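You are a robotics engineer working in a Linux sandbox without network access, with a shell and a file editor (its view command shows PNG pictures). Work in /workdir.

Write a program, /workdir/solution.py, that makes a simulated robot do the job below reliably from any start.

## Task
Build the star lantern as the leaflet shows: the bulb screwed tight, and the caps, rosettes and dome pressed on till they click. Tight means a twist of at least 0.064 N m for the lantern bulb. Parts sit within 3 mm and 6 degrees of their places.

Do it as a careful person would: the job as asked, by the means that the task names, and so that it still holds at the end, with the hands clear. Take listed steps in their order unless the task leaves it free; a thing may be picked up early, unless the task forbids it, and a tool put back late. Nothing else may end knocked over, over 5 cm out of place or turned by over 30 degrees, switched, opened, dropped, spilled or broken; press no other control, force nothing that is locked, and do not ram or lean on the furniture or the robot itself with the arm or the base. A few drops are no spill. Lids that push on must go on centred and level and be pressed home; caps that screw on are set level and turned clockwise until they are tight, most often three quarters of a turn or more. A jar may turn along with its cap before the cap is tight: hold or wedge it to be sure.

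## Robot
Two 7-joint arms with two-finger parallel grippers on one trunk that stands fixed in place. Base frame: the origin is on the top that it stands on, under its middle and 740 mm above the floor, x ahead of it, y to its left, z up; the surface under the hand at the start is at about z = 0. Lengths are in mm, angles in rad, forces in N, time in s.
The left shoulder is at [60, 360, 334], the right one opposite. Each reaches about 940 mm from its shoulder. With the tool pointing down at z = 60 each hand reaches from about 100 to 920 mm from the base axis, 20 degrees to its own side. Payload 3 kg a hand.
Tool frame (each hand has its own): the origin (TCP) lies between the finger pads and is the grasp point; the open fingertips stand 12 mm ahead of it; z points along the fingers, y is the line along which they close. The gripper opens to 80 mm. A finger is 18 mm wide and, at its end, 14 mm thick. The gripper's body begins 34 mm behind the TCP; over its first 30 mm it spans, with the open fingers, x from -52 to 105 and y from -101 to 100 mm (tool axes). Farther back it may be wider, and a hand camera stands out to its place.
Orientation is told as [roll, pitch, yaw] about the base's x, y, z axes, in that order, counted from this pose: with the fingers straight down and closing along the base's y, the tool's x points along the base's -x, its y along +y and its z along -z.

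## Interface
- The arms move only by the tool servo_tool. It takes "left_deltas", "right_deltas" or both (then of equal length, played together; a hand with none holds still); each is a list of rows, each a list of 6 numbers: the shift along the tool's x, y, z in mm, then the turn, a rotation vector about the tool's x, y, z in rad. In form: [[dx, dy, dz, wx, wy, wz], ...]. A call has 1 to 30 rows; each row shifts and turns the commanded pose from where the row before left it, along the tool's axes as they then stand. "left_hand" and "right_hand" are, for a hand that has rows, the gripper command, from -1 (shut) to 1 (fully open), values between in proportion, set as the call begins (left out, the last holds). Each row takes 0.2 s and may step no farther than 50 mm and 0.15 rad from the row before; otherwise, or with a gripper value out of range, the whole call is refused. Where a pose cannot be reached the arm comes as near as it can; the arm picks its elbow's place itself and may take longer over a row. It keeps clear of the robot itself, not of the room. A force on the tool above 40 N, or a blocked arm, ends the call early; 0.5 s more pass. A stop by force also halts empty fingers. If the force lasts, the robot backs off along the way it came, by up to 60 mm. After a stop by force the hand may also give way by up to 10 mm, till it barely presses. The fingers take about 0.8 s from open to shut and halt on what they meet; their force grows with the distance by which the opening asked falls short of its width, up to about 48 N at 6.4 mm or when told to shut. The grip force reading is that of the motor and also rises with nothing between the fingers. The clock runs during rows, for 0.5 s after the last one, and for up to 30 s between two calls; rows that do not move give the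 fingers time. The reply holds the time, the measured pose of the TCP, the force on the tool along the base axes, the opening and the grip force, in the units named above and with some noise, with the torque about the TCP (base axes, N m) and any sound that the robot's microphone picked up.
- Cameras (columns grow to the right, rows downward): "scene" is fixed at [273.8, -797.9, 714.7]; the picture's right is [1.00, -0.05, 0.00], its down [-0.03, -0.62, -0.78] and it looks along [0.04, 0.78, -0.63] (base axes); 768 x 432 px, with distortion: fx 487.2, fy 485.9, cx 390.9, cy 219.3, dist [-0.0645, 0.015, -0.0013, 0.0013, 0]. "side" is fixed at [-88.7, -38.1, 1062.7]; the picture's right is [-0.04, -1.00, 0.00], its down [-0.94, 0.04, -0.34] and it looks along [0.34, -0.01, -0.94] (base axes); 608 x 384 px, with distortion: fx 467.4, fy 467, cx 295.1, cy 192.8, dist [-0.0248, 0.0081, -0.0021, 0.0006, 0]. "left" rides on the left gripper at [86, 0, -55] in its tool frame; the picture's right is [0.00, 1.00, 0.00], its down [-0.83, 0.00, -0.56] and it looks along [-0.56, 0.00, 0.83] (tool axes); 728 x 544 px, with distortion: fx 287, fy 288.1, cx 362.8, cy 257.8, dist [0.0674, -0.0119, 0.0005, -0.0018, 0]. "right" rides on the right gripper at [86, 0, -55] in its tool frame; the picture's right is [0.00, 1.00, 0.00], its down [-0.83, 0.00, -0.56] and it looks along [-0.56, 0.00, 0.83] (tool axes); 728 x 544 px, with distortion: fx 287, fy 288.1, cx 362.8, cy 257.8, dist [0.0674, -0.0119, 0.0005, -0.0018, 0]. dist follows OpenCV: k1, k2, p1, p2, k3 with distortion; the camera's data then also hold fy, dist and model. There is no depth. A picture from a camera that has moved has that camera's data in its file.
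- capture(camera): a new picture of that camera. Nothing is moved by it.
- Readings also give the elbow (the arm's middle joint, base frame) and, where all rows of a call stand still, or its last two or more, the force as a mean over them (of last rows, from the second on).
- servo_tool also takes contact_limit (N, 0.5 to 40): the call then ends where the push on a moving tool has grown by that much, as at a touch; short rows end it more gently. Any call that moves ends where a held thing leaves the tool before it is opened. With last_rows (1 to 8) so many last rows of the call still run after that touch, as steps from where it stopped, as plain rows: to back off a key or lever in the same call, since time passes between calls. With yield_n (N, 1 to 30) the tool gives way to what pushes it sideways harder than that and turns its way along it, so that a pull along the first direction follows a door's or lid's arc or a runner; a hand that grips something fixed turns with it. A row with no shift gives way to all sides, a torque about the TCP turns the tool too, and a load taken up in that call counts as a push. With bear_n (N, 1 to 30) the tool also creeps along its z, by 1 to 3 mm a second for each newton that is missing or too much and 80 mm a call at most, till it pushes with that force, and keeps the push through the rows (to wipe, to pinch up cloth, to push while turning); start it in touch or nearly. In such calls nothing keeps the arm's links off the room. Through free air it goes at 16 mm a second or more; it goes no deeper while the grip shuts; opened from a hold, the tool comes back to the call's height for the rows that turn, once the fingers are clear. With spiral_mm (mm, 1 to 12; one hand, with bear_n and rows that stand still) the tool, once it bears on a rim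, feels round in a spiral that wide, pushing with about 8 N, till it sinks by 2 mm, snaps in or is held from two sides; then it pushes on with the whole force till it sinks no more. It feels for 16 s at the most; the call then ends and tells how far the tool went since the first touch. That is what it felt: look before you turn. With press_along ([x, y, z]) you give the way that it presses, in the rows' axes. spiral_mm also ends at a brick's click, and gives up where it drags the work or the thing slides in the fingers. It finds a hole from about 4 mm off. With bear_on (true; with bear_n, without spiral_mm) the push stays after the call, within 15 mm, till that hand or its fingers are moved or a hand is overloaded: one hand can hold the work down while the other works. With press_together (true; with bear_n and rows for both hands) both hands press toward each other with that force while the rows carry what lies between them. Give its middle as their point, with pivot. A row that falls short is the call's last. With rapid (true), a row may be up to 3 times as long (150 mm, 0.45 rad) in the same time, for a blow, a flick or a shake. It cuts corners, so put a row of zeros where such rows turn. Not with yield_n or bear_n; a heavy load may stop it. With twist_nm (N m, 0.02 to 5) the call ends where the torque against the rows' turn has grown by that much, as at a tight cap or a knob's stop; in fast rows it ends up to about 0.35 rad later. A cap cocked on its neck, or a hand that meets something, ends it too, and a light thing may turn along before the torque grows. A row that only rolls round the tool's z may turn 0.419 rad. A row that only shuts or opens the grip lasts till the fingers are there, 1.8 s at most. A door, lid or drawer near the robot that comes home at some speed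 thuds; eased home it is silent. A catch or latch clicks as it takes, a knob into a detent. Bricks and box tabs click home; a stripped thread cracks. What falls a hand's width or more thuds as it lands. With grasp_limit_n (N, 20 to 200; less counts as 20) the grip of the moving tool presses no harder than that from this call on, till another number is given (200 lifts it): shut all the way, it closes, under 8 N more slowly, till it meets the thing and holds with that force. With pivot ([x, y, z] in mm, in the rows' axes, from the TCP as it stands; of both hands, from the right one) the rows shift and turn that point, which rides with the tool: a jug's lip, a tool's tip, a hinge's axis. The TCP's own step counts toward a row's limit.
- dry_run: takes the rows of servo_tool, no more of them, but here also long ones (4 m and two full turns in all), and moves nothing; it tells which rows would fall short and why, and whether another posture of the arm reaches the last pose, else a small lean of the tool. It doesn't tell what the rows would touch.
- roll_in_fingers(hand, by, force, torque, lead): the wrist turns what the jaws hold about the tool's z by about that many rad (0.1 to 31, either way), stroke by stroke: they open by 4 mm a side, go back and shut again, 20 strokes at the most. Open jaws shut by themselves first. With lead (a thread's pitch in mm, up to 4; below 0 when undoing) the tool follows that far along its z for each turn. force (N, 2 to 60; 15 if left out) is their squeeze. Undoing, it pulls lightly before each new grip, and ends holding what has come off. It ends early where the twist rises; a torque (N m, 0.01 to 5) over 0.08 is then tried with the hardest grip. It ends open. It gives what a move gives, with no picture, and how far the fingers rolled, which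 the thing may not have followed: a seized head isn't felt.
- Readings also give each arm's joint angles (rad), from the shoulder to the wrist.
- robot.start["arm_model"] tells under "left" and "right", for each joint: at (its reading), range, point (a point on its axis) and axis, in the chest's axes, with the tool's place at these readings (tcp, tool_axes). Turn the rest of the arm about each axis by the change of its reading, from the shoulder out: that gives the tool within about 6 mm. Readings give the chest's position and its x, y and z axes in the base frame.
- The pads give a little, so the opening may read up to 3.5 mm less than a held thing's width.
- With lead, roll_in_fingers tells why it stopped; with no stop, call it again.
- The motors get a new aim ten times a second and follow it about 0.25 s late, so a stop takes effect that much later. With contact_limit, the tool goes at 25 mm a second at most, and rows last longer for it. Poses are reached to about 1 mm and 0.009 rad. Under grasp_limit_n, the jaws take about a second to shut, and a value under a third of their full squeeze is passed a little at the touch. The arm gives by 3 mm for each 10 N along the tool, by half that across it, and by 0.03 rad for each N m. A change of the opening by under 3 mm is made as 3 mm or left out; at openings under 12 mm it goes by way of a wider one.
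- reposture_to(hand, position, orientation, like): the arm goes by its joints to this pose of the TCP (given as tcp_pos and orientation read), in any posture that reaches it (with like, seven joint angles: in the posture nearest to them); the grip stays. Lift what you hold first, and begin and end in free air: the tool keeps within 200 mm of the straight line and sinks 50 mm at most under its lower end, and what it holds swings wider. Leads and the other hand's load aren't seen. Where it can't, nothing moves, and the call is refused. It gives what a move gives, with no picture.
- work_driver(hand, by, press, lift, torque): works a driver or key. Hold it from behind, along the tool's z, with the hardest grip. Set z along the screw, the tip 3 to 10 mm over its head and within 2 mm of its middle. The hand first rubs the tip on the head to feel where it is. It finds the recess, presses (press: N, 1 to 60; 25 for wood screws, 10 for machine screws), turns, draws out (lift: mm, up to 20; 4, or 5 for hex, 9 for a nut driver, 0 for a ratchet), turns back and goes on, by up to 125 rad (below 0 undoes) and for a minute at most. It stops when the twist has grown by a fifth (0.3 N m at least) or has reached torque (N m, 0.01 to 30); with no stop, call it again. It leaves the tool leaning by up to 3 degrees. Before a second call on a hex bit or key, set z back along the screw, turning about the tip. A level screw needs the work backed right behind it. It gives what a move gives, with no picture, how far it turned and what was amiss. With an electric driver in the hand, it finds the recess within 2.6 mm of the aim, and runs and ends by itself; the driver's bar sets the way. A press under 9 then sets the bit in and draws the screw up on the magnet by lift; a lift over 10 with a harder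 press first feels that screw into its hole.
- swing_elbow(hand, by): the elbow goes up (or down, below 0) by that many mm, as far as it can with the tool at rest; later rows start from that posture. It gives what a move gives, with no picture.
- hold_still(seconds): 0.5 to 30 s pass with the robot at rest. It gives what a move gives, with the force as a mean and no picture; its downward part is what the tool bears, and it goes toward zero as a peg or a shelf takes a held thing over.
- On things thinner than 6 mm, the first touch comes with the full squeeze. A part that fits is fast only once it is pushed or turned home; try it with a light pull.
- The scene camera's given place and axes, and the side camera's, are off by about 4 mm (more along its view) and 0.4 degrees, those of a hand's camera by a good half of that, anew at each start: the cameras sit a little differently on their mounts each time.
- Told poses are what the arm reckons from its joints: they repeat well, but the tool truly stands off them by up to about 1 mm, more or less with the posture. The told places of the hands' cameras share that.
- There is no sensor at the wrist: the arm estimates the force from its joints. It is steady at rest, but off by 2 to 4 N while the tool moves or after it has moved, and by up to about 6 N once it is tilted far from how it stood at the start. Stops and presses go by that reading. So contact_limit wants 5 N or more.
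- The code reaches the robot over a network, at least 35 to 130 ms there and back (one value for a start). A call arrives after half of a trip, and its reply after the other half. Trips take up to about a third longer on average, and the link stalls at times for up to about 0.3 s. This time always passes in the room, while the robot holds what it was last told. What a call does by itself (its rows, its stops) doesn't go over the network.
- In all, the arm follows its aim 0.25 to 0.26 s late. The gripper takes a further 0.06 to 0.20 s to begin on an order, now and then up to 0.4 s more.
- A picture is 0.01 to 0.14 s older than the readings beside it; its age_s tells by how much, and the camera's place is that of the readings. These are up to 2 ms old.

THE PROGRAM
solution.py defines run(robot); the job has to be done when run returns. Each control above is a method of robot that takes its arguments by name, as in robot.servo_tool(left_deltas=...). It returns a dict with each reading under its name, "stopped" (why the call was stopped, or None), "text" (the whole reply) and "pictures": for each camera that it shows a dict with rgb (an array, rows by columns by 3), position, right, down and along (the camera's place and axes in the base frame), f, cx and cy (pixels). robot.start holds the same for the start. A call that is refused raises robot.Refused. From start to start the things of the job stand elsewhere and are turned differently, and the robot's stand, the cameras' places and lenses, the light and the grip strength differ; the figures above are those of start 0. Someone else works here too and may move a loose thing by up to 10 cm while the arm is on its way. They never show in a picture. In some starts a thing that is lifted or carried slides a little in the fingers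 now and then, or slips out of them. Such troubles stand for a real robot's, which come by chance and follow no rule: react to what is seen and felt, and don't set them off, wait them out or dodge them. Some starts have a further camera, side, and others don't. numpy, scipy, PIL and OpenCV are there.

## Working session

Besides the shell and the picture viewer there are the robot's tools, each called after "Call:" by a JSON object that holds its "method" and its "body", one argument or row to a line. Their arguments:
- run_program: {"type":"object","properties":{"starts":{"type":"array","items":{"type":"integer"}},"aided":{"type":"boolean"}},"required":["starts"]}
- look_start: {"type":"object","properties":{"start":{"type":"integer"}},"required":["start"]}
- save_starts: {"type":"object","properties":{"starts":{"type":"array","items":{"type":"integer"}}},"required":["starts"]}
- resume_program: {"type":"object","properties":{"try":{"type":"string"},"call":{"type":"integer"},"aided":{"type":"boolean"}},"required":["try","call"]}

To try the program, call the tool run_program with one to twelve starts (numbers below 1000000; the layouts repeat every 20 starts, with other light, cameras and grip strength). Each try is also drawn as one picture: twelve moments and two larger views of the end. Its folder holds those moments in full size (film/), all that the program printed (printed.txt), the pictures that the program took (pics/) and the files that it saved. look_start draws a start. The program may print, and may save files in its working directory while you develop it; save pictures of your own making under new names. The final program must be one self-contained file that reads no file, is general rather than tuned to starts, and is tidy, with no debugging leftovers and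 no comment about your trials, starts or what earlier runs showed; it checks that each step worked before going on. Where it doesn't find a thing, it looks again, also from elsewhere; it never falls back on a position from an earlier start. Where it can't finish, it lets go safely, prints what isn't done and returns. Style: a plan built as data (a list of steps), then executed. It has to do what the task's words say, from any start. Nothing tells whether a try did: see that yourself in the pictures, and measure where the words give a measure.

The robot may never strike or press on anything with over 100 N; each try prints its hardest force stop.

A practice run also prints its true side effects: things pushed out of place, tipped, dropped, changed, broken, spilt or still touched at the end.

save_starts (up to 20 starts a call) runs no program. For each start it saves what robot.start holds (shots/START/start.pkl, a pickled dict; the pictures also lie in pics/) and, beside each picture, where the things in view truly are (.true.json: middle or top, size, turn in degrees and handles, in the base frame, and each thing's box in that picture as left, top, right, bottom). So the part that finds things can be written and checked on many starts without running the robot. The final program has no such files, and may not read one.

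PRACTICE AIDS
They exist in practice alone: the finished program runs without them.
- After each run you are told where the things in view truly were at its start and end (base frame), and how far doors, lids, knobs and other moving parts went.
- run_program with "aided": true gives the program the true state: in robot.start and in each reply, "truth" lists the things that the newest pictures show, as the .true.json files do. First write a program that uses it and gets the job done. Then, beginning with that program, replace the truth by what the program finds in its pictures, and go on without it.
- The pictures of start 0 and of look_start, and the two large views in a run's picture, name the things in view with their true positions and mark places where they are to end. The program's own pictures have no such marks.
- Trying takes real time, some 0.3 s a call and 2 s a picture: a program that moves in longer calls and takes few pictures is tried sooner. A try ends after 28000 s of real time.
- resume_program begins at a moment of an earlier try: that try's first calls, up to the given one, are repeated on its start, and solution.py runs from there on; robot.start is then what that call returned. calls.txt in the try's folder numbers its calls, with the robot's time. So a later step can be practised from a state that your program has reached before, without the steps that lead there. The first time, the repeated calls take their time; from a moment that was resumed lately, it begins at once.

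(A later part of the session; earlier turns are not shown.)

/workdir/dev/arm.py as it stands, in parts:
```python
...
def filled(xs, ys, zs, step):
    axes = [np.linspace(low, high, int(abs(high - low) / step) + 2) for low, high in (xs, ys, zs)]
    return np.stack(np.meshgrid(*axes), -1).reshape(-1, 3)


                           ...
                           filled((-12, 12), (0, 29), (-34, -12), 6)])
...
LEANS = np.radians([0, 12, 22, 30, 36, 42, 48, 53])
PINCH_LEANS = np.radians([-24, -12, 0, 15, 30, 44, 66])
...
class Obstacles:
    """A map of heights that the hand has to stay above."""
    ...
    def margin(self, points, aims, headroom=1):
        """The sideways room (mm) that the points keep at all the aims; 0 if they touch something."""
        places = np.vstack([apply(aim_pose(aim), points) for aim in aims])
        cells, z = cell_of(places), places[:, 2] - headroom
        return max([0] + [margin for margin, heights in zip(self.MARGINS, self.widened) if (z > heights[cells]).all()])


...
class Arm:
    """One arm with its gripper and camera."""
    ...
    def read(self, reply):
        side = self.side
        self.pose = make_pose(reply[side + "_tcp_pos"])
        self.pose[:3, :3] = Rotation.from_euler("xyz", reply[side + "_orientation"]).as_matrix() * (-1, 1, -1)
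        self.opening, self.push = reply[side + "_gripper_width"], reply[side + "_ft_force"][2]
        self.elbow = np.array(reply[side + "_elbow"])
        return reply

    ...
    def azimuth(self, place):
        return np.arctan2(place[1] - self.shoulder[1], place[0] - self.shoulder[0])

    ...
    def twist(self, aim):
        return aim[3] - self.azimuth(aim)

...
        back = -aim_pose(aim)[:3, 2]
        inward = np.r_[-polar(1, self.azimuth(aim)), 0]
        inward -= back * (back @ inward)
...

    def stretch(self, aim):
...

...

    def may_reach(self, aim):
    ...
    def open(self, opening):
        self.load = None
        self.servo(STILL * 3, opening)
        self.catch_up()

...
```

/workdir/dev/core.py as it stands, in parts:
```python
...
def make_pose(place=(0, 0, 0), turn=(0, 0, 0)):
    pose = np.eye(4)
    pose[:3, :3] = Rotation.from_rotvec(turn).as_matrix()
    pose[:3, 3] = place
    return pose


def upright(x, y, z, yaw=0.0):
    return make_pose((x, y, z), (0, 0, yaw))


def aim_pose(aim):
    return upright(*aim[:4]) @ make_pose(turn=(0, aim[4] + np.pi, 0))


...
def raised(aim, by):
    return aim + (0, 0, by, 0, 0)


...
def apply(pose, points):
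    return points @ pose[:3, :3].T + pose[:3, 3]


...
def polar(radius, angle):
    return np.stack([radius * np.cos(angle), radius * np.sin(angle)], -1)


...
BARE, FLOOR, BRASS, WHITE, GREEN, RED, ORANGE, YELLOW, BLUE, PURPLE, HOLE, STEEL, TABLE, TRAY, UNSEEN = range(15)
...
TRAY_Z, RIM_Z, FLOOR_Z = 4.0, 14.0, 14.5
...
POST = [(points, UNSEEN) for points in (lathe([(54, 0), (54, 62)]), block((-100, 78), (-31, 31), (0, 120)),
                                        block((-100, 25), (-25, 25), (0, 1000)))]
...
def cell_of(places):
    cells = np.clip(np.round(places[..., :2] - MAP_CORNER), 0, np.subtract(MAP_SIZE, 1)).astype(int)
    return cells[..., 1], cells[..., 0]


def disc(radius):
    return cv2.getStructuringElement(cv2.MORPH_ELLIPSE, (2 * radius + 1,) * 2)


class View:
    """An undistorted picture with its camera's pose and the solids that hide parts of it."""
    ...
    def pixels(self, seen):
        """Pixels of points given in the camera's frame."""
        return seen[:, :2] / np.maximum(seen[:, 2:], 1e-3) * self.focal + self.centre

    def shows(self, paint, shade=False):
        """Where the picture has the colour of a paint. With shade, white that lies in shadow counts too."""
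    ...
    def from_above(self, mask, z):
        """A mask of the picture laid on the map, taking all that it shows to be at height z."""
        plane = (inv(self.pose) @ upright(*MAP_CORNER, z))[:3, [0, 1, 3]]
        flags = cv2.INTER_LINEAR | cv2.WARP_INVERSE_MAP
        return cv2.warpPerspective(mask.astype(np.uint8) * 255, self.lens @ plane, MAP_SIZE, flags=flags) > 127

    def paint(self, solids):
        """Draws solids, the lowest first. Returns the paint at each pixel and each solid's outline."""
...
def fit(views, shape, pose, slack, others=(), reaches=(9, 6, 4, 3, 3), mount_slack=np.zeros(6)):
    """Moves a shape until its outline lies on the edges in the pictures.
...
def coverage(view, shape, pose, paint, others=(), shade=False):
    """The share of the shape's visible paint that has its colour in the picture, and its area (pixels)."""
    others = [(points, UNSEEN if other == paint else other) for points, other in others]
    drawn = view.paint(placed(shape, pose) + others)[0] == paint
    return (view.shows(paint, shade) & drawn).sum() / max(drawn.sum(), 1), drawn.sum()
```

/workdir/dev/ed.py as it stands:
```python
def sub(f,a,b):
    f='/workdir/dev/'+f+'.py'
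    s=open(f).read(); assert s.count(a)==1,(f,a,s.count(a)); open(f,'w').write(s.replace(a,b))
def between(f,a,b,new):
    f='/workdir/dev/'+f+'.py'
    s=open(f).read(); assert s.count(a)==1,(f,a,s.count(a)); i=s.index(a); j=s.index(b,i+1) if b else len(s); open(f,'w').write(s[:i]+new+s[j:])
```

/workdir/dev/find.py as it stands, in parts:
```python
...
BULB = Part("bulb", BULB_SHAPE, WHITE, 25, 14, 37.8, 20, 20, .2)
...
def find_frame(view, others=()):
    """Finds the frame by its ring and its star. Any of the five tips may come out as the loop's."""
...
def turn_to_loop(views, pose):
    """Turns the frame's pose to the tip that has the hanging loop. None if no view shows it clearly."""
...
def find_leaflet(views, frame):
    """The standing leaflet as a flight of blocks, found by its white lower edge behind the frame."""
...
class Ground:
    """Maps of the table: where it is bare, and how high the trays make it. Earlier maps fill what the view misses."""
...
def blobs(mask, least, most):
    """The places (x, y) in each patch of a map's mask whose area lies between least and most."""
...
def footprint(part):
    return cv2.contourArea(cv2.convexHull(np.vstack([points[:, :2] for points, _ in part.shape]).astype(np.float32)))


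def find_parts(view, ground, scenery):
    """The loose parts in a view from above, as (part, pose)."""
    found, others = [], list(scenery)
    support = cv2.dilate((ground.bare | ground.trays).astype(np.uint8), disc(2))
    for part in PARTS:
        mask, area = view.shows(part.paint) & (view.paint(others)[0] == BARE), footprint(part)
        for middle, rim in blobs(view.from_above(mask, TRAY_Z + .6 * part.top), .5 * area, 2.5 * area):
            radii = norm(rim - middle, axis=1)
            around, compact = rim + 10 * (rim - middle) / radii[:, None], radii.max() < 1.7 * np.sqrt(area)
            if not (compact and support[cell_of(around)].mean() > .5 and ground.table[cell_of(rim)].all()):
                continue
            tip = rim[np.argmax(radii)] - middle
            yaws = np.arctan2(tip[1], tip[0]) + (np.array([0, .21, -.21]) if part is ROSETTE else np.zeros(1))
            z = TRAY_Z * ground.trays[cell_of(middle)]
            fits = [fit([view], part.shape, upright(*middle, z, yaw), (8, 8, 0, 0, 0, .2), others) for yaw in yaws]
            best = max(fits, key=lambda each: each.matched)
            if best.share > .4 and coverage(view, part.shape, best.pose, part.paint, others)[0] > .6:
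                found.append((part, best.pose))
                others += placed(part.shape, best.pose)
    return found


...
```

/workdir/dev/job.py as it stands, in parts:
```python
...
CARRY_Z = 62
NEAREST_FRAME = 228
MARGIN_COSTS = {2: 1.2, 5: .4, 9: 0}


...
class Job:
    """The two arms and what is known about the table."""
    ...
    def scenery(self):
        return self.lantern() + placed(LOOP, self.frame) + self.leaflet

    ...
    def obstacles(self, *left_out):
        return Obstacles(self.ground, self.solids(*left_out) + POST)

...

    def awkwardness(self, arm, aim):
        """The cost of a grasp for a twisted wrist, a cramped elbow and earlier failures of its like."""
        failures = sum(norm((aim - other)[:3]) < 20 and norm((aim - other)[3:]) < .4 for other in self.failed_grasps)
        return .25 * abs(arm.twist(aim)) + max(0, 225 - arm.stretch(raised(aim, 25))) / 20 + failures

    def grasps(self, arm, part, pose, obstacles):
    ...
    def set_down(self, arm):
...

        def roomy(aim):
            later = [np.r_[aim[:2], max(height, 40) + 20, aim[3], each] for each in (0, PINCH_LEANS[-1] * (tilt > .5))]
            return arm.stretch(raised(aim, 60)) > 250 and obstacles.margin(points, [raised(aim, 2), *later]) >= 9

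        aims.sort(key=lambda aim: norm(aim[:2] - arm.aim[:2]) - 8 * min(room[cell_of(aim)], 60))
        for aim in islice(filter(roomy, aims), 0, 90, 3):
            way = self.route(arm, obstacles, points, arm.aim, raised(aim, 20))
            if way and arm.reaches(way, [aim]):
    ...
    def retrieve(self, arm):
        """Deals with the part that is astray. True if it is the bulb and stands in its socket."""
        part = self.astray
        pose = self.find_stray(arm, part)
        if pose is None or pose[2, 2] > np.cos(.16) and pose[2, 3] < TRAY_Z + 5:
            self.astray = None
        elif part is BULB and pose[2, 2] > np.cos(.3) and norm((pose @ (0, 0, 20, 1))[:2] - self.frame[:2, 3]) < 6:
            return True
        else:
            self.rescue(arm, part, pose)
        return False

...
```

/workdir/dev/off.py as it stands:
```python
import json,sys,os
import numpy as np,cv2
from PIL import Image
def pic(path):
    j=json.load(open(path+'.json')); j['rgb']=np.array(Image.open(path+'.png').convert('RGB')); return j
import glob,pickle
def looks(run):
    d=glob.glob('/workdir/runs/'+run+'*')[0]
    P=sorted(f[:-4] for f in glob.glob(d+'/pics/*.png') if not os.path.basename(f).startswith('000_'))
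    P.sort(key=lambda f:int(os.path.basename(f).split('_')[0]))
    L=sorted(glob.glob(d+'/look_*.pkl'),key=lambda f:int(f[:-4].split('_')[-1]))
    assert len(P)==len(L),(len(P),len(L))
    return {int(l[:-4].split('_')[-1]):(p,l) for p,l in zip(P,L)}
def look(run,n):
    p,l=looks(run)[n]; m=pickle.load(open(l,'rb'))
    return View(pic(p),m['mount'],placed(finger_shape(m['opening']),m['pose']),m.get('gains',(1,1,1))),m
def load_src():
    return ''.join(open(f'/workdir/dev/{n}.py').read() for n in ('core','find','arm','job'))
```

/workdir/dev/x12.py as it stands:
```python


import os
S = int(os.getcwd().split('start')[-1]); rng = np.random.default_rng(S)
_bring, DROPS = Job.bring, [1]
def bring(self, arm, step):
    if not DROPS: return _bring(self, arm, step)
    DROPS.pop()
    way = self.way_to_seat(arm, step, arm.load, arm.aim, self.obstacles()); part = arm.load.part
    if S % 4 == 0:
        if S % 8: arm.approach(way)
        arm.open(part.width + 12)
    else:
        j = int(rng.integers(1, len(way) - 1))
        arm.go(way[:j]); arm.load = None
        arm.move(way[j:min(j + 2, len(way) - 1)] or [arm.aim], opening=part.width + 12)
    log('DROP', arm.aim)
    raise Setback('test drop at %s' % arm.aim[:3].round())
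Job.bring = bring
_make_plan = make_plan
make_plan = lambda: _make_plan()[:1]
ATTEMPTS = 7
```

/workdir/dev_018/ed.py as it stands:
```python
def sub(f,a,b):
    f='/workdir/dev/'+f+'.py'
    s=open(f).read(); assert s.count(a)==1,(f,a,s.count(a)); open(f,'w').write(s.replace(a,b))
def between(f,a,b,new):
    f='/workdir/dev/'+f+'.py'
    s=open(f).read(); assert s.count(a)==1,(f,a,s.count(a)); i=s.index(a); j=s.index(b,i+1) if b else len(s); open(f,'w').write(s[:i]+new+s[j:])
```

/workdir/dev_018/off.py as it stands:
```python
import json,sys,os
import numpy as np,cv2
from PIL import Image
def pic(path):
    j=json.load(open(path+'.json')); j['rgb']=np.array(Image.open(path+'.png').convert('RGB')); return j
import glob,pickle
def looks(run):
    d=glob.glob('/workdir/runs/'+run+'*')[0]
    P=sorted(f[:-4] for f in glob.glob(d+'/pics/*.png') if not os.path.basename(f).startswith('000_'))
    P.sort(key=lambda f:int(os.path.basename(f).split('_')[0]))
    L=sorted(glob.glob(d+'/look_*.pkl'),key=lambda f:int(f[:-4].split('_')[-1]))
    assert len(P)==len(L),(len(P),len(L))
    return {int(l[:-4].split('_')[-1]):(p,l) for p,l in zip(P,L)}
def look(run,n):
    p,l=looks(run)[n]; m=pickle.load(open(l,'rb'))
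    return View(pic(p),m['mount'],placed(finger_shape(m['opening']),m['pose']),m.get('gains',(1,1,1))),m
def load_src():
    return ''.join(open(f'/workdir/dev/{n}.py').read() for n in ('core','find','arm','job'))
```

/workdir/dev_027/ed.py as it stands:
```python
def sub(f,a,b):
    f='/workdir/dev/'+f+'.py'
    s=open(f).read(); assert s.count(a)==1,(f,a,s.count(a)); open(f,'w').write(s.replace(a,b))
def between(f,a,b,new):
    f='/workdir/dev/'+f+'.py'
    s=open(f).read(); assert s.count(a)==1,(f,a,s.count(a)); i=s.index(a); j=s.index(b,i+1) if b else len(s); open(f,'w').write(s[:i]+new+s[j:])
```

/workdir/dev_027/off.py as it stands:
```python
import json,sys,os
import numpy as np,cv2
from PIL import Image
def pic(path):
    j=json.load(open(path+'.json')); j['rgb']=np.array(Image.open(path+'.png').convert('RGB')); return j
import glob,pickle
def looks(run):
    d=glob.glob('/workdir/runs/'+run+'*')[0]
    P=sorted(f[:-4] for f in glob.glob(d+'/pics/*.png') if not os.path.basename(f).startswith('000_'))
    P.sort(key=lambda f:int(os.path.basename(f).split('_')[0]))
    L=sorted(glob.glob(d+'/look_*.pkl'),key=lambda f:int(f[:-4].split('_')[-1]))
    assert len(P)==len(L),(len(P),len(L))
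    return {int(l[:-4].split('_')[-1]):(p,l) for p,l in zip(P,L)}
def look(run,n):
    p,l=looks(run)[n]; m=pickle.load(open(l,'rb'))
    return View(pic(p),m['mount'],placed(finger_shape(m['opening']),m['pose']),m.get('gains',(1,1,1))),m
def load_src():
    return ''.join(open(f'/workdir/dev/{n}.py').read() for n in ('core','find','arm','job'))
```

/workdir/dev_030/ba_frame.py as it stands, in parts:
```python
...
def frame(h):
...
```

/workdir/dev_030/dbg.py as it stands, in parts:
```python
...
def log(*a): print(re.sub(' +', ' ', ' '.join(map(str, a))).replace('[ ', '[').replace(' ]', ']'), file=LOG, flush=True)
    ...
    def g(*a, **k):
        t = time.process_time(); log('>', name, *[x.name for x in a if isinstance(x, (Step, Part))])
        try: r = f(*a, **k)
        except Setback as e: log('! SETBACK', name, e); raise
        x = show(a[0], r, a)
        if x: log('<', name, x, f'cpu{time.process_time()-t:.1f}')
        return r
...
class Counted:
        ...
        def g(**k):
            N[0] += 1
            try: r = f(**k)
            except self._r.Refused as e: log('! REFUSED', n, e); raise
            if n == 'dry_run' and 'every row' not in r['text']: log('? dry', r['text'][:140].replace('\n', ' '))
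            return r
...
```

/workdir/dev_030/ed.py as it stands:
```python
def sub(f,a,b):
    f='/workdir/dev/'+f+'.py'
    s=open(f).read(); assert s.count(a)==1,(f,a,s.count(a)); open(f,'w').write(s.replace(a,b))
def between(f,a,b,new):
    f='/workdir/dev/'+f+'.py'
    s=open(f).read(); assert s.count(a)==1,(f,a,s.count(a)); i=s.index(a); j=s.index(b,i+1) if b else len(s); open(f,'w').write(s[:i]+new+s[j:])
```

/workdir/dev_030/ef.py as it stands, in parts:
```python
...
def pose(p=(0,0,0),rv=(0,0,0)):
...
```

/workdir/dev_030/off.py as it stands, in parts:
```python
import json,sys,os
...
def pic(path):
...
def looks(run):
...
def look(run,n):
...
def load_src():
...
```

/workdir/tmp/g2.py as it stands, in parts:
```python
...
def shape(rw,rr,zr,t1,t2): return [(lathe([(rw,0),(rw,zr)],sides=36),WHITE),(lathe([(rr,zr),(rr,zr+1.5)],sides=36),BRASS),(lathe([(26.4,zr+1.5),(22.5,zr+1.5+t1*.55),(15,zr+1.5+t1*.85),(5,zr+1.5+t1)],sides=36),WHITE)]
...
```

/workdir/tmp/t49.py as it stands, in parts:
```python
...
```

```bash
cd /workdir && python3 - <<'E'
exec(open('/workdir/dev/ed.py').read())
sub('arm','''LEANS = np.radians([0, 12''','''FOREARM_POINTS = filled((-60, 60), (-135, 135), (-65, 65), 30)
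LEANS = np.radians([0, 12''')
sub('arm','''    def stretch(self, aim):
        """About how far the wrist is from the shoulder. The elbow folds no closer than 213 mm."""
        back = -aim_pose(aim)[:3, 2]
        inward = np.r_[-polar(1, self.azimuth(aim)), 0]
        inward -= back * (back @ inward)
        return norm(aim[:3] + 210 * back + 88 * inward / norm(inward) - self.shoulder)
''','''    def wrist(self, aim):
        """About where the forearm ends."""
        back = -aim_pose(aim)[:3, 2]
        inward = np.r_[-polar(1, self.azimuth(aim)), 0]
        inward -= back * (back @ inward)
        return aim[:3] + 210 * back + 88 * inward / norm(inward)

    def stretch(self, aim):
        """How far the wrist is from the shoulder. The elbow folds no closer than 213 mm."""
        return norm(self.wrist(aim) - self.shoulder)

    def forearm_clears(self, obstacles, aims):
        return obstacles.margin(FOREARM_POINTS, [np.r_[self.wrist(aim), self.azimuth(aim), 0] for aim in aims]) > 0
''')
E
cat > tmp/t52.py <<'E'
exec(open('/workdir/dev/off.py').read()); exec(load_src())
import re
from multiprocessing import Pool
cv2.setNumThreads(1)
def one(d):
    d=os.path.basename(d)
    try: L=sorted(looks(d)); V=[look(d,n)[0] for n in L[1:4:2]]
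    except Exception as e: return d,'skip'
    fr=[f for f in (find_frame(V[1]),find_frame(V[0])) if f is not None][0]
    lf=find_leaflet(V,fr); g=Ground(V[0],lf); ob=Obstacles(g,lf+POST); A={}
    for s,sg in (('l',1),('r',-1)):
        A[s]=Arm.__new__(Arm); A[s].shoulder=np.array([60,360*sg,334.])
    out=[]; ctx=''
    for l in open(f'runs/{d}/log.txt'):
        if l.startswith('> '): ctx=l[2:].strip()
        m=re.match(r'\. #(\d+) \S+ (\w) \[([^]]*)\]',l)
        if m:
            aim=np.array(m[3].split(),float); ok=A[m[2]].forearm_clears(ob,[aim])
            if not ok or 'leant' in l: out.append(f"{m[1]}{m[2]}{'' if not ok else '-MISSED'}{'*' if 'leant' in l else ''}({ctx[:9]} {aim[0]:.0f},{aim[1]:.0f},{aim[4]:.1f})")
    return d,f'{len(out)} '+' '.join(out[:3]+[o for o in out[3:] if '*' in o])
with Pool(2) as p:
    for d,o in p.imap(one,sorted(glob.glob('runs/02[25678]_start*')+glob.glob('runs/03[345]_start*'))):
        if o[0]!='0': print(d,o)
E
python3 tmp/t52.py
```

```text
022_start26 20 190l(find_stra 666,292,-0.0) 193l(find_stra 666,292,0.0) 197l-MISSED*(pinches p 649,296,-0.4) 198l*(pinches p 660,302,-0.4)
022_start28 2 657r(set_down 470,-240,0.8) 658r(set_down 470,-240,0.8)
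026_start120 6 174l(bring ora 240,-12,0.6) 175l(bring ora 240,-12,0.6) 177l(insert or 239,-12,0.6)
026_start124 11 369r(bring cap 244,-26,0.6) 370r(bring cap 243,-26,0.6) 372r(insert ca 243,-25,0.6)
028_start140 6 173l(bring ora 240,-13,0.6) 174l(bring ora 241,-12,0.6) 176l(insert or 237,-14,0.6)
028_start143 6 448r(bring ros 152,17,-0.0) 449r(bring ros 152,17,0.0) 451r(insert ro 152,17,0.0)
028_start147 6 495r(bring ros 148,-7,0.0) 496r(bring ros 148,-7,0.0) 498r(insert ro 147,-7,0.0)
028_start150 14 214l(bring yel 246,41,0.4) 215l(bring yel 246,42,0.4) 217l(insert ye 246,41,0.4)
033_start12 6 84r(pinches b 573,-337,0.8) 85r(pinches b 550,-340,0.8) 86r(pinches b 550,-340,0.8)
033_start2 5 65r(set_down 511,-309,0.8) 66r*(set_down 511,-310,0.8) 67r(set_down 511,-310,0.8)
034_start2 1 65r-MISSED*(set_down 510,-310,0.7)
034_start5 5 82r(pinches b 647,-391,0.8) 83r(pinches b 648,-391,0.8) 84r(pinches b 629,-391,0.8)
035_start10 6 67r-MISSED*(set_down 532,-361,1.0) 73r(set_down 529,-360,1.0) 74r(set_down 530,-360,1.0)
035_start2 2 65r-MISSED*(set_down 514,-309,1.0) 66r-MISSED*(set_down 515,-309,1.0)
035_start5 11 84r*(pinches b 632,-390,0.3) 85r(pinches b 626,-389,0.3) 86r(pinches b 626,-389,0.3)
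035_start7 9 108r*(set_down 510,-389,0.9) 109r(set_down 511,-390,0.9) 110r(set_down 510,-390,0.9)
```

```bash
cd /workdir && cat > tmp/t53.py <<'E'
exec(open('/workdir/dev/off.py').read()); exec(load_src())
import re
np.set_printoptions(precision=0,suppress=True)
def fk(q,sg):
    a=[0,0,0,82.5,-82.5,0,88]; d=[333,0,316,0,384,0,0]; al=np.array([0,-1,1,1,-1,1,1])*np.pi/2
    T=upright(60,360*sg,1); out=[]
    for k in range(7):
        T=T@make_pose(turn=(al[k],0,0))@make_pose((a[k],0,0))@upright(0,0,d[k],q[k]); out.append(T)
    return out
ims=[]
for d in ('035_start2','035_start10','035_start5','035_start7','034_start2'):
    L=sorted(looks(d)); V=[look(d,n)[0] for n in L[1:4:2]]
    fr=[f for f in (find_frame(V[1]),find_frame(V[0])) if f is not None][0]; lf=find_leaflet(V,fr)
    print(d,'leaflet top step',lf[-1][0][4:].round().tolist())
    for l in open(f'runs/{d}/log.txt'):
        if 'leant' in l:
            q=np.array(re.search(r'J\[([^]]*)\]',l)[1].split(),float); q[3]*=-1; q[5]=np.pi-q[5] if 0 else q[5]
            for name,q6 in (('a',q[5]),('b',np.pi-q[5]),('c',q[5]+np.pi/2)):
                qq=q.copy(); qq[5]=q6; F=fk(qq,-1); print(' ',name,'elbow',F[3][:3,3],'wrist',F[4][:3,3],'bulge',(F[4]@(0,90,0,1))[:3],'tcp',(F[6]@(0,0,210,1))[:3])
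            print(' ',l[:80])
    for cam in ('scene','side'):
        p=f'runs/{d}/pics/000_{cam}'
        if os.path.exists(p+'.png') and len(ims)<4:
            v=View(pic(p),np.eye(4)); im=v.rgb.astype(np.uint8)[...,::-1].copy()
            for pts,_ in lf[::4]: cv2.polylines(im,[v.pixels(apply(inv(v.pose),pts[[4,5,7,6]])).astype(np.int32)],True,(0,0,255),1)
            ims.append(cv2.resize(im,(768,int(768*im.shape[0]/im.shape[1])))[:432])
ims=[cv2.copyMakeBorder(i,0,432-i.shape[0],0,0,0) for i in (ims*2)[:4]]
cv2.imwrite('tmp/v.png',np.vstack([np.hstack(ims[:2]),np.hstack(ims[2:])]))
E
python3 tmp/t53.py
```

```text
035_start2 leaflet top step [[650.0, -188.0, 260.0], [650.0, 248.0, 260.0], [746.0, -188.0, 260.0], [746.0, 248.0, 260.0]]
  a elbow [ 292. -226.  521.] wrist [ 633. -272.  331.] bulge [ 640. -185.  310.] tcp [ 614. -325.  111.]
  b elbow [ 292. -226.  521.] wrist [ 633. -272.  331.] bulge [ 640. -185.  310.] tcp [ 512. -309.  142.]
  c elbow [ 292. -226.  521.] wrist [ 633. -272.  331.] bulge [ 640. -185.  310.] tcp [ 859. -293.  316.]
  . #65 114.4 r [514.3 -308.9 143.8 0.11 0.97] w22.6 g21.5 F[1.2 -1.6 1.2] E[292 -
  a elbow [ 275. -237.  547.] wrist [ 633. -273.  389.] bulge [ 638. -186.  369.] tcp [ 657. -326.  169.]
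  b elbow [ 275. -237.  547.] wrist [ 633. -273.  389.] bulge [ 638. -186.  369.] tcp [ 510. -310.  201.]
  c elbow [ 275. -237.  547.] wrist [ 633. -273.  389.] bulge [ 638. -186.  369.] tcp [ 859. -281.  415.]
  . #66 116.4 r [514.6 -309.1 204. 0.11 0.97] w22.6 g21.4 F[2.9 -1.2 -1.3] E[275 -
035_start10 leaflet top step [[657.0, -239.0, 260.0], [665.0, 197.0, 260.0], [753.0, -241.0, 260.0], [761.0, 195.0, 260.0]]
  a elbow [ 316. -214.  474.] wrist [ 667. -323.  335.] bulge [ 688. -242.  302.] tcp [ 706. -416.  131.]
  b elbow [ 316. -214.  474.] wrist [ 667. -323.  335.] bulge [ 688. -242.  302.] tcp [ 531. -359.  156.]
  c elbow [ 316. -214.  474.] wrist [ 667. -323.  335.] bulge [ 688. -242.  302.] tcp [ 885. -357.  392.]
  . #67 112.8 r [532.5 -361. 158.1 -0. 1.01] w26.9 g24.9 F[-2.2 0.2 -0.4] E[316 -2
035_start5 leaflet top step [[661.0, -272.0, 260.0], [643.0, 165.0, 260.0], [757.0, -268.0, 260.0], [739.0, 169.0, 260.0]]
  a elbow [ 317. -341.  534.] wrist [ 599. -384.  264.] bulge [ 618. -295.  264.] tcp [ 386. -339.  196.]
  b elbow [ 317. -341.  534.] wrist [ 599. -384.  264.] bulge [ 618. -295.  264.] tcp [ 628. -391.   38.]
  c elbow [ 317. -341.  534.] wrist [ 599. -384.  264.] bulge [ 618. -295.  264.] tcp [ 665. -398.   46.]
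  . #84 164.8 r [631.8 -390.2 41.1 -0.21 0.26] w43.9 g0.1 F[1.2 -1.1 0.7] E[318 -3
035_start7 leaflet top step [[625.0, -279.0, 260.0], [652.0, 163.0, 260.0], [721.0, -284.0, 260.0], [747.0, 157.0, 260.0]]
  a elbow [ 334. -340.  510.] wrist [ 611. -387.  236.] bulge [ 623. -298.  229.] tcp [ 464. -381.   62.]
  b elbow [ 334. -340.  510.] wrist [ 611. -387.  236.] bulge [ 623. -298.  229.] tcp [ 505. -389.   34.]
  c elbow [ 334. -340.  510.] wrist [ 611. -387.  236.] bulge [ 623. -298.  229.] tcp [ 782. -421.   90.]
  . #108 221.3 r [509.9 -389.4 37.6 -0.07 0.87] w34.9 g21.1 F[0.3 0.3 2.1] E[334 -
034_start2 leaflet top step [[650.0, -189.0, 260.0], [650.0, 249.0, 260.0], [746.0, -189.0, 260.0], [746.0, 249.0, 260.0]]
  a elbow [ 260. -151.  485.] wrist [ 572. -262.  275.] bulge [ 598. -180.  247.] tcp [ 462. -294.   78.]
  b elbow [ 260. -151.  485.] wrist [ 572. -262.  275.] bulge [ 598. -180.  247.] tcp [ 506. -313.   63.]
  c elbow [ 260. -151.  485.] wrist [ 572. -262.  275.] bulge [ 598. -180.  247.] tcp [ 761. -351.  183.]
  . #65 115.0 r [509.8 -310. 65.1 0.11 0.67] w23.5 g23.3 F[2. -2.3 2.4] E[260 -150
```

View /workdir/tmp/v.png

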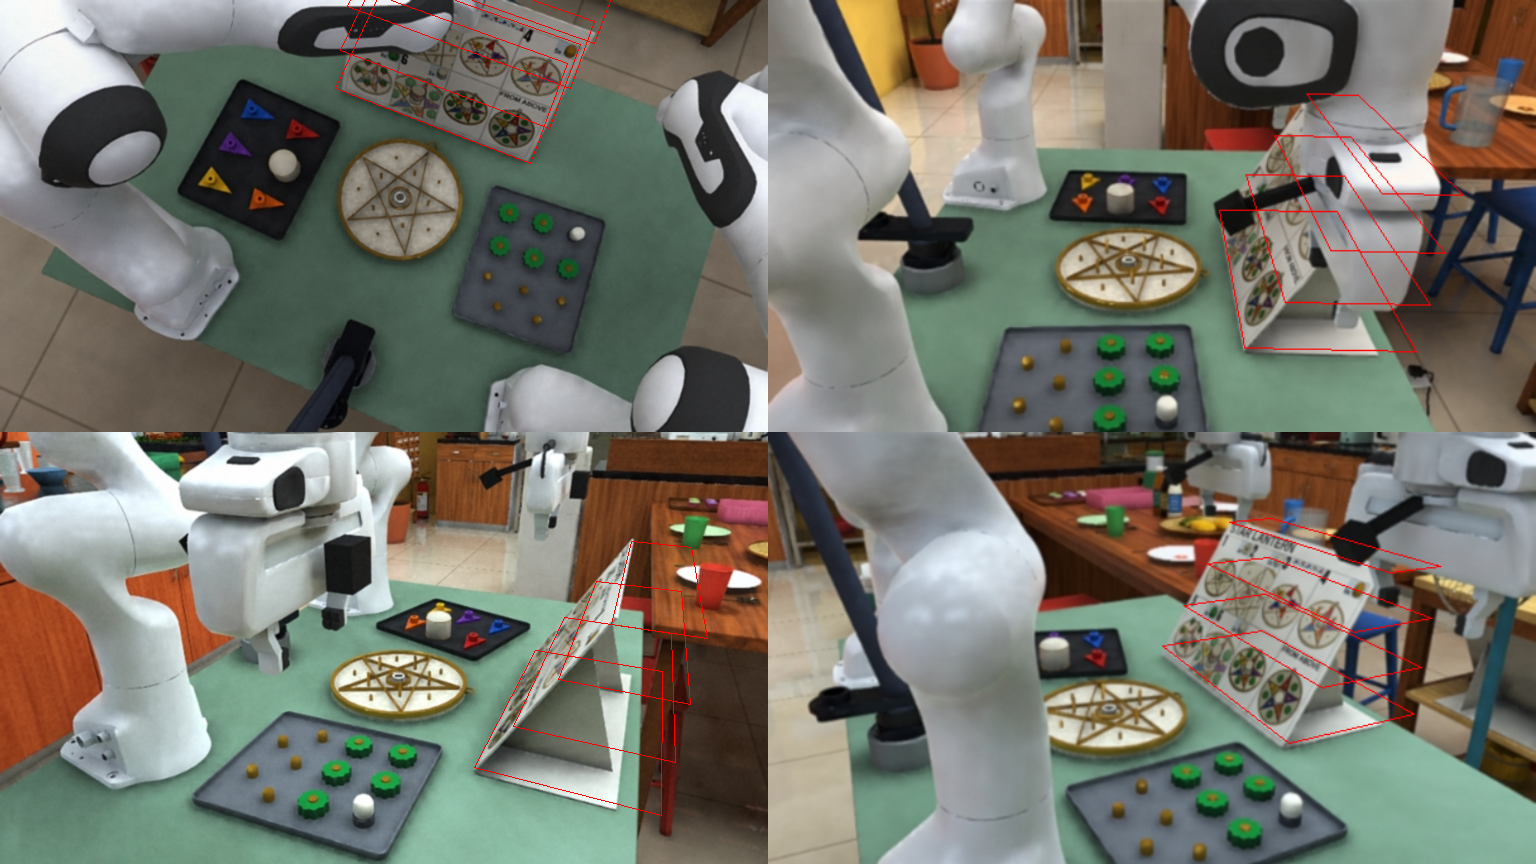

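```bash
cd /workdir && python3 - <<'E'
exec(open('/workdir/dev/ed.py').read())
sub('arm','''FOREARM_POINTS = filled((-60, 60), (-135, 135), (-65, 65), 30)
''','')
sub('arm','''
    def forearm_clears(self, obstacles, aims):
        return obstacles.margin(FOREARM_POINTS, [np.r_[self.wrist(aim), self.azimuth(aim), 0] for aim in aims]) > 0
''','')
sub('job','''NEAREST_FRAME = 228
''','''NEAREST_FRAME = 228
FOREARM_ROOM = 170
''')
sub('job','''    def awkwardness(self, arm, aim):
        """The cost of a grasp for a twisted wrist, a cramped elbow and earlier failures of its like."""
        failures = sum(norm((aim - other)[:3]) < 20 and norm((aim - other)[3:]) < .4 for other in self.failed_grasps)
        return .25 * abs(arm.twist(aim)) + max(0, 225 - arm.stretch(raised(aim, 25))) / 20 + failures
''','''    def crowding(self, arm, aim):
        """How much nearer than it should the wide end of the forearm comes to the leaflet's side edges."""
        corners = np.reshape([points for points, _ in self.leaflet], (-1, 3))
        return (FOREARM_ROOM - norm(corners - arm.wrist(aim), axis=1)).max(initial=0)

    def awkwardness(self, arm, aim):
        """The cost of a grasp for a twisted wrist, a cramped elbow or forearm, and earlier failures of its like."""
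        failures = sum(norm((aim - other)[:3]) < 20 and norm((aim - other)[3:]) < .4 for other in self.failed_grasps)
        cramp = max(0, 225 - arm.stretch(raised(aim, 25))) / 20 + self.crowding(arm, aim) / 12
        return .25 * abs(arm.twist(aim)) + cramp + failures
''')
sub('job','''        def roomy(aim):
            later = [np.r_[aim[:2], max(height, 40) + 20, aim[3], each] for each in (0, PINCH_LEANS[-1] * (tilt > .5))]
            return arm.stretch(raised(aim, 60)) > 250 and obstacles.margin(points, [raised(aim, 2), *later]) >= 9

        aims.sort(key=lambda aim: norm(aim[:2] - arm.aim[:2]) - 8 * min(room[cell_of(aim)], 60))
        for aim in islice(filter(roomy, aims), 0, 90, 3):
''','''        def now_and_later(aim):
            leans = 0, PINCH_LEANS[-1] * (tilt > part.steady)
            return [raised(aim, 2)] + [np.r_[aim[:2], max(height, 40) + 20, aim[3], each] for each in leans]

        def cost(aim):
            crowding = max(self.crowding(arm, each) for each in now_and_later(aim))
            return norm(aim[:2] - arm.aim[:2]) - 8 * min(room[cell_of(aim)], 60) + 30 * crowding

        def roomy(aim):
            return arm.stretch(raised(aim, 60)) > 250 and obstacles.margin(points, now_and_later(aim)) >= 9

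        for aim in islice(filter(roomy, sorted(aims, key=cost)), 0, 90, 3):
''')
sub('job','''        if pose is None or pose[2, 2] > np.cos(.16) and pose[2, 3] < TRAY_Z + 5:
            self.astray = None
        elif part is BULB and pose[2, 2] > np.cos(.3) and norm((pose @ (0, 0, 20, 1))[:2] - self.frame[:2, 3]) < 6:
''','''        stands = pose is not None and pose[2, 2] > np.cos(.35 if part is BULB else .16)
        if pose is None or stands and pose[2, 3] < TRAY_Z + 5:
            self.astray = None
        elif stands and part is BULB and norm((pose @ (0, 0, 20, 1))[:2] - self.frame[:2, 3]) < 6:
''')
E
./mk.sh dev/x12.py; tail -32 runs/035_start2/log.txt | sed 's/ E\[.*J\[[^]]*\]//; s/hardest.*//' | cut -c1-150
cat > tmp/t54.py <<'E'
exec(open('/workdir/dev/off.py').read()); exec(load_src())
d='035_start2'; L=sorted(looks(d)); V=[look(d,n)[0] for n in L[1:4:2]]
J=Job.__new__(Job); J.done,J.loose,J.ground=[],[],None
J.frame=turn_to_loop(V,find_frame(V[1])); J.leaflet=find_leaflet(V,J.frame)
for v in V: J.ground=Ground(v,J.scenery(),J.ground)
ims=[]
for n in L[-5:]:
    v=look(d,n)[0]; g=J.ground=Ground(v,J.scenery(),J.ground); part=BULB; others=J.scenery()
    support = cv2.dilate((g.bare | g.trays).astype(np.uint8), disc(2))
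    mask, area = v.shows(part.paint) & (v.paint(others)[0] == BARE), footprint(part)
    for middle, rim in blobs(v.from_above(mask, TRAY_Z + .6 * part.top), .2 * area, 4.5 * area):
        if norm(middle-(572,-510))>40: continue
        radii = norm(rim - middle, axis=1); around=rim + 10 * (rim - middle) / radii[:, None]
        f=fit([v], part.shape, upright(*middle, 0, 0), (8, 8, 0, 0, 0, .2), others)
        print(n,middle.round(), round(cv2.contourArea(rim.astype(np.int32))/area,2), round(radii.max()/np.sqrt(area),2),'sup',support[cell_of(around)].mean(),g.table[cell_of(rim)].all(), f.share, coverage(v, part.shape, f.pose, part.paint, others))
    im=v.rgb.astype(np.uint8)[...,::-1].copy(); im[mask]=(0,0,255); ims.append(im)
ims.append(ims[0]*0)
cv2.imwrite('tmp/v.png',cv2.resize(np.vstack([np.hstack(ims[:3]),np.hstack(ims[3:])]),None,fx=.7,fy=.7))
E
python3 tmp/t54.py
```

```text
1624 solution.py
~ #150 fit_frame [330.15 35.01 0. 0. 0. -8.28] d[0. 0. 0. 0. 0. 0.] n0 s0.00
~ #150 fit_frame [713.76 -348.32 0.13 0.01 0. 20.92] d[2.29 0.8 0.13 0.01 0. -3.42] n7 s0.01
. #152 304.0 r [572.4 -509.8 124.2 -1.78 0.] w79.9 g0.1 F[-0.5 -2.2 1.6] 
. #155 310.3 r [572. -509.2 123.9 1.21 0.] w79.9 g0.1 F[1.3 -0.1 1.4] 
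. #158 314.2 r [572.2 -509.6 123.9 -0.29 0.] w79.9 g0.0 F[0.9 -0.8 2.3] 
~ #159 fit_frame [330.15 35.01 0. 0. 0. -8.28] d[0. 0. 0. 0. 0. 0.] n0 s0.00
SEARCH bulb [572.18 -509.39] True true None
< find_stray [572.56 -510.28 18.03] tilt 7 cpu7.1
> survey
. #160 323.9 r [420.2 -280. 299.4 0. 0.6] w79.9 g0.1 F[1.5 -2.1 0.8] 
~ #161 fit_frame [330.01 35.06 1.05 0.17 0.1 -8.31] d[-0.16 0.03 1.05 0.17 0.11 -0.03] n789 s0.94
< survey ros(387,-178) ros(317,-185) ros(394,-248) ros(320,-255) ros(326,-325) cap(251,-184) cap(204,-223) cap(254,-259) cap(210,-302) cap(262,-334) c
> survey
. #162 327.5 r [400. -59.6 299.8 0. 0.6] w79.9 g0.2 F[3.8 -2. 3.] 
~ #163 fit_frame [331.71 34.38 0.91 0.06 0.03 -8.31] d[1.78 -0.43 0.91 0.06 0.03 0.] n757 s0.95
< survey dom(301,275) red(386,289) blu(389,394) ora(219,294) ros(388,-178) ros(319,-185) ros(395,-247) ros(322,-255) ros(328,-324) cap(254,-184) cap(2
> survey
. #164 332.3 r [399.8 -469.9 299.3 -0. 0.6] w79.9 g0.1 F[2.2 -1.3 -0.5] 
~ #165 fit_frame [329.53 37.1 0.04 0.01 -0. -8.69] d[-2.55 2.39 0.04 0.01 -0. -0.38] n124 s0.68
~ #165 fit_frame [329.35 37.41 0.12 -0.01 -0. 63.4] d[2.74 2.13 0.12 -0.01 0.01 0.53] n126 s0.68
< survey ros(386,-177) ros(316,-184) ros(393,-248) ros(319,-255) ros(326,-325) cap(251,-184) cap(203,-222) cap(253,-259) cap(209,-303) cap(261,-334) c
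> survey
. #166 335.8 r [520.2 -329.5 299.5 -0.3 0.6] w79.9 g0.0 F[1.9 -0.7 0.6] 
~ #167 fit_frame [330.26 34.65 0.79 0.19 0. -8.27] d[-1.47 0.06 0.79 0.19 0.02 0.04] n613 s0.90
< survey ros(387,-179) ros(317,-186) ros(394,-249) ros(320,-256) ros(327,-326) cap(252,-185) cap(205,-223) cap(254,-260) cap(210,-303) cap(262,-335) c
> survey
. #168 339.7 r [330.3 -159.3 299.6 0.7 0.6] w79.9 g0.1 F[2.2 -1.9 1.4] 
~ #169 fit_frame [330.29 34.77 0.55 -0.02 0.09 -8.38] d[0.01 0.13 0.55 -0.03 0.08 -0.11] n427 s0.94
< survey ora(218,296) ros(387,-178) ros(317,-185) ros(394,-248) ros(320,-255) ros(327,-324) cap(252,-184) cap(204,-222) cap(254,-259) cap(210,-302) ca
. #170 342.1 r [330.4 -159.4 299.6 0.7 0.6] w79.9 g0.0 F[2.2 -1.8 1.5] 
. #171 344.1 r [330.1 -159.5 359.9 0.7 0.6] w79.9 g0.1 F[1.1 -1.6 1.8] 
. #172 347.2 r [339.2 -570.4 331. 0. 0.] w79.9 g0.2 F[-0.2 -1.3 1.7] 
165 [ 572. -508.] 0.85 0.56 sup 0.803030303030303 True 0.8947368421052632 (np.float64(0.5878661087866108), np.int64(478))
169 [ 568. -500.] 0.46 0.52 sup 0.94 True 1.0 (np.float64(0.39856801909307876), np.int64(419))
```

View /workdir/tmp/v.png

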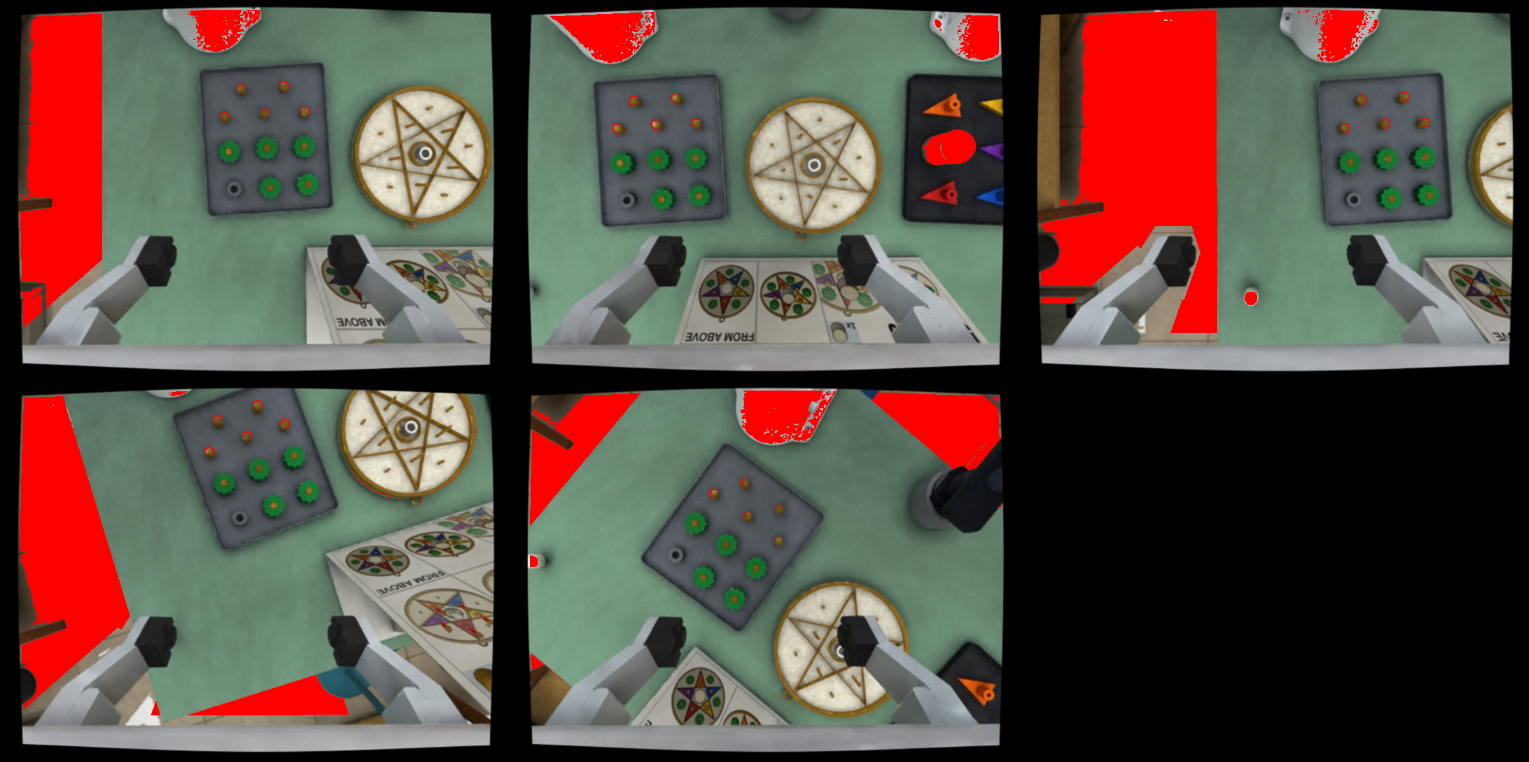

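```bash
cd /workdir && python3 - <<'E'
exec(open('/workdir/dev/ed.py').read())
sub('find','coverage(view, part.shape, best.pose, part.paint, others)[0] > .6','coverage(view, part.shape, best.pose, part.paint, others, shade=True)[0] > .6')
E
sed -i '/^ATTEMPTS = 7/d' dev/x12.py; ./mk.sh dev/x12.py; python3 tmp/t49.py; sed -i 's/part.paint, others))/part.paint, others, True))/' tmp/t54.py; python3 tmp/t54.py
```

```text
1623 solution.py
2 17 17 [array([298., 274.])]
4 17 17 [array([316., 260.])]
  strays []
5 17 17 [array([298., 258.])]
6 17 17 [array([306., 255.])]
7 16 16 []
12 17 17 [array([325., 247.])]
  strays []
165 [ 572. -508.] 0.85 0.56 sup 0.803030303030303 True 0.8947368421052632 (np.float64(0.8096234309623431), np.int64(478))
169 [ 568. -500.] 0.46 0.52 sup 0.94 True 1.0 (np.float64(0.7828162291169452), np.int64(419))
```

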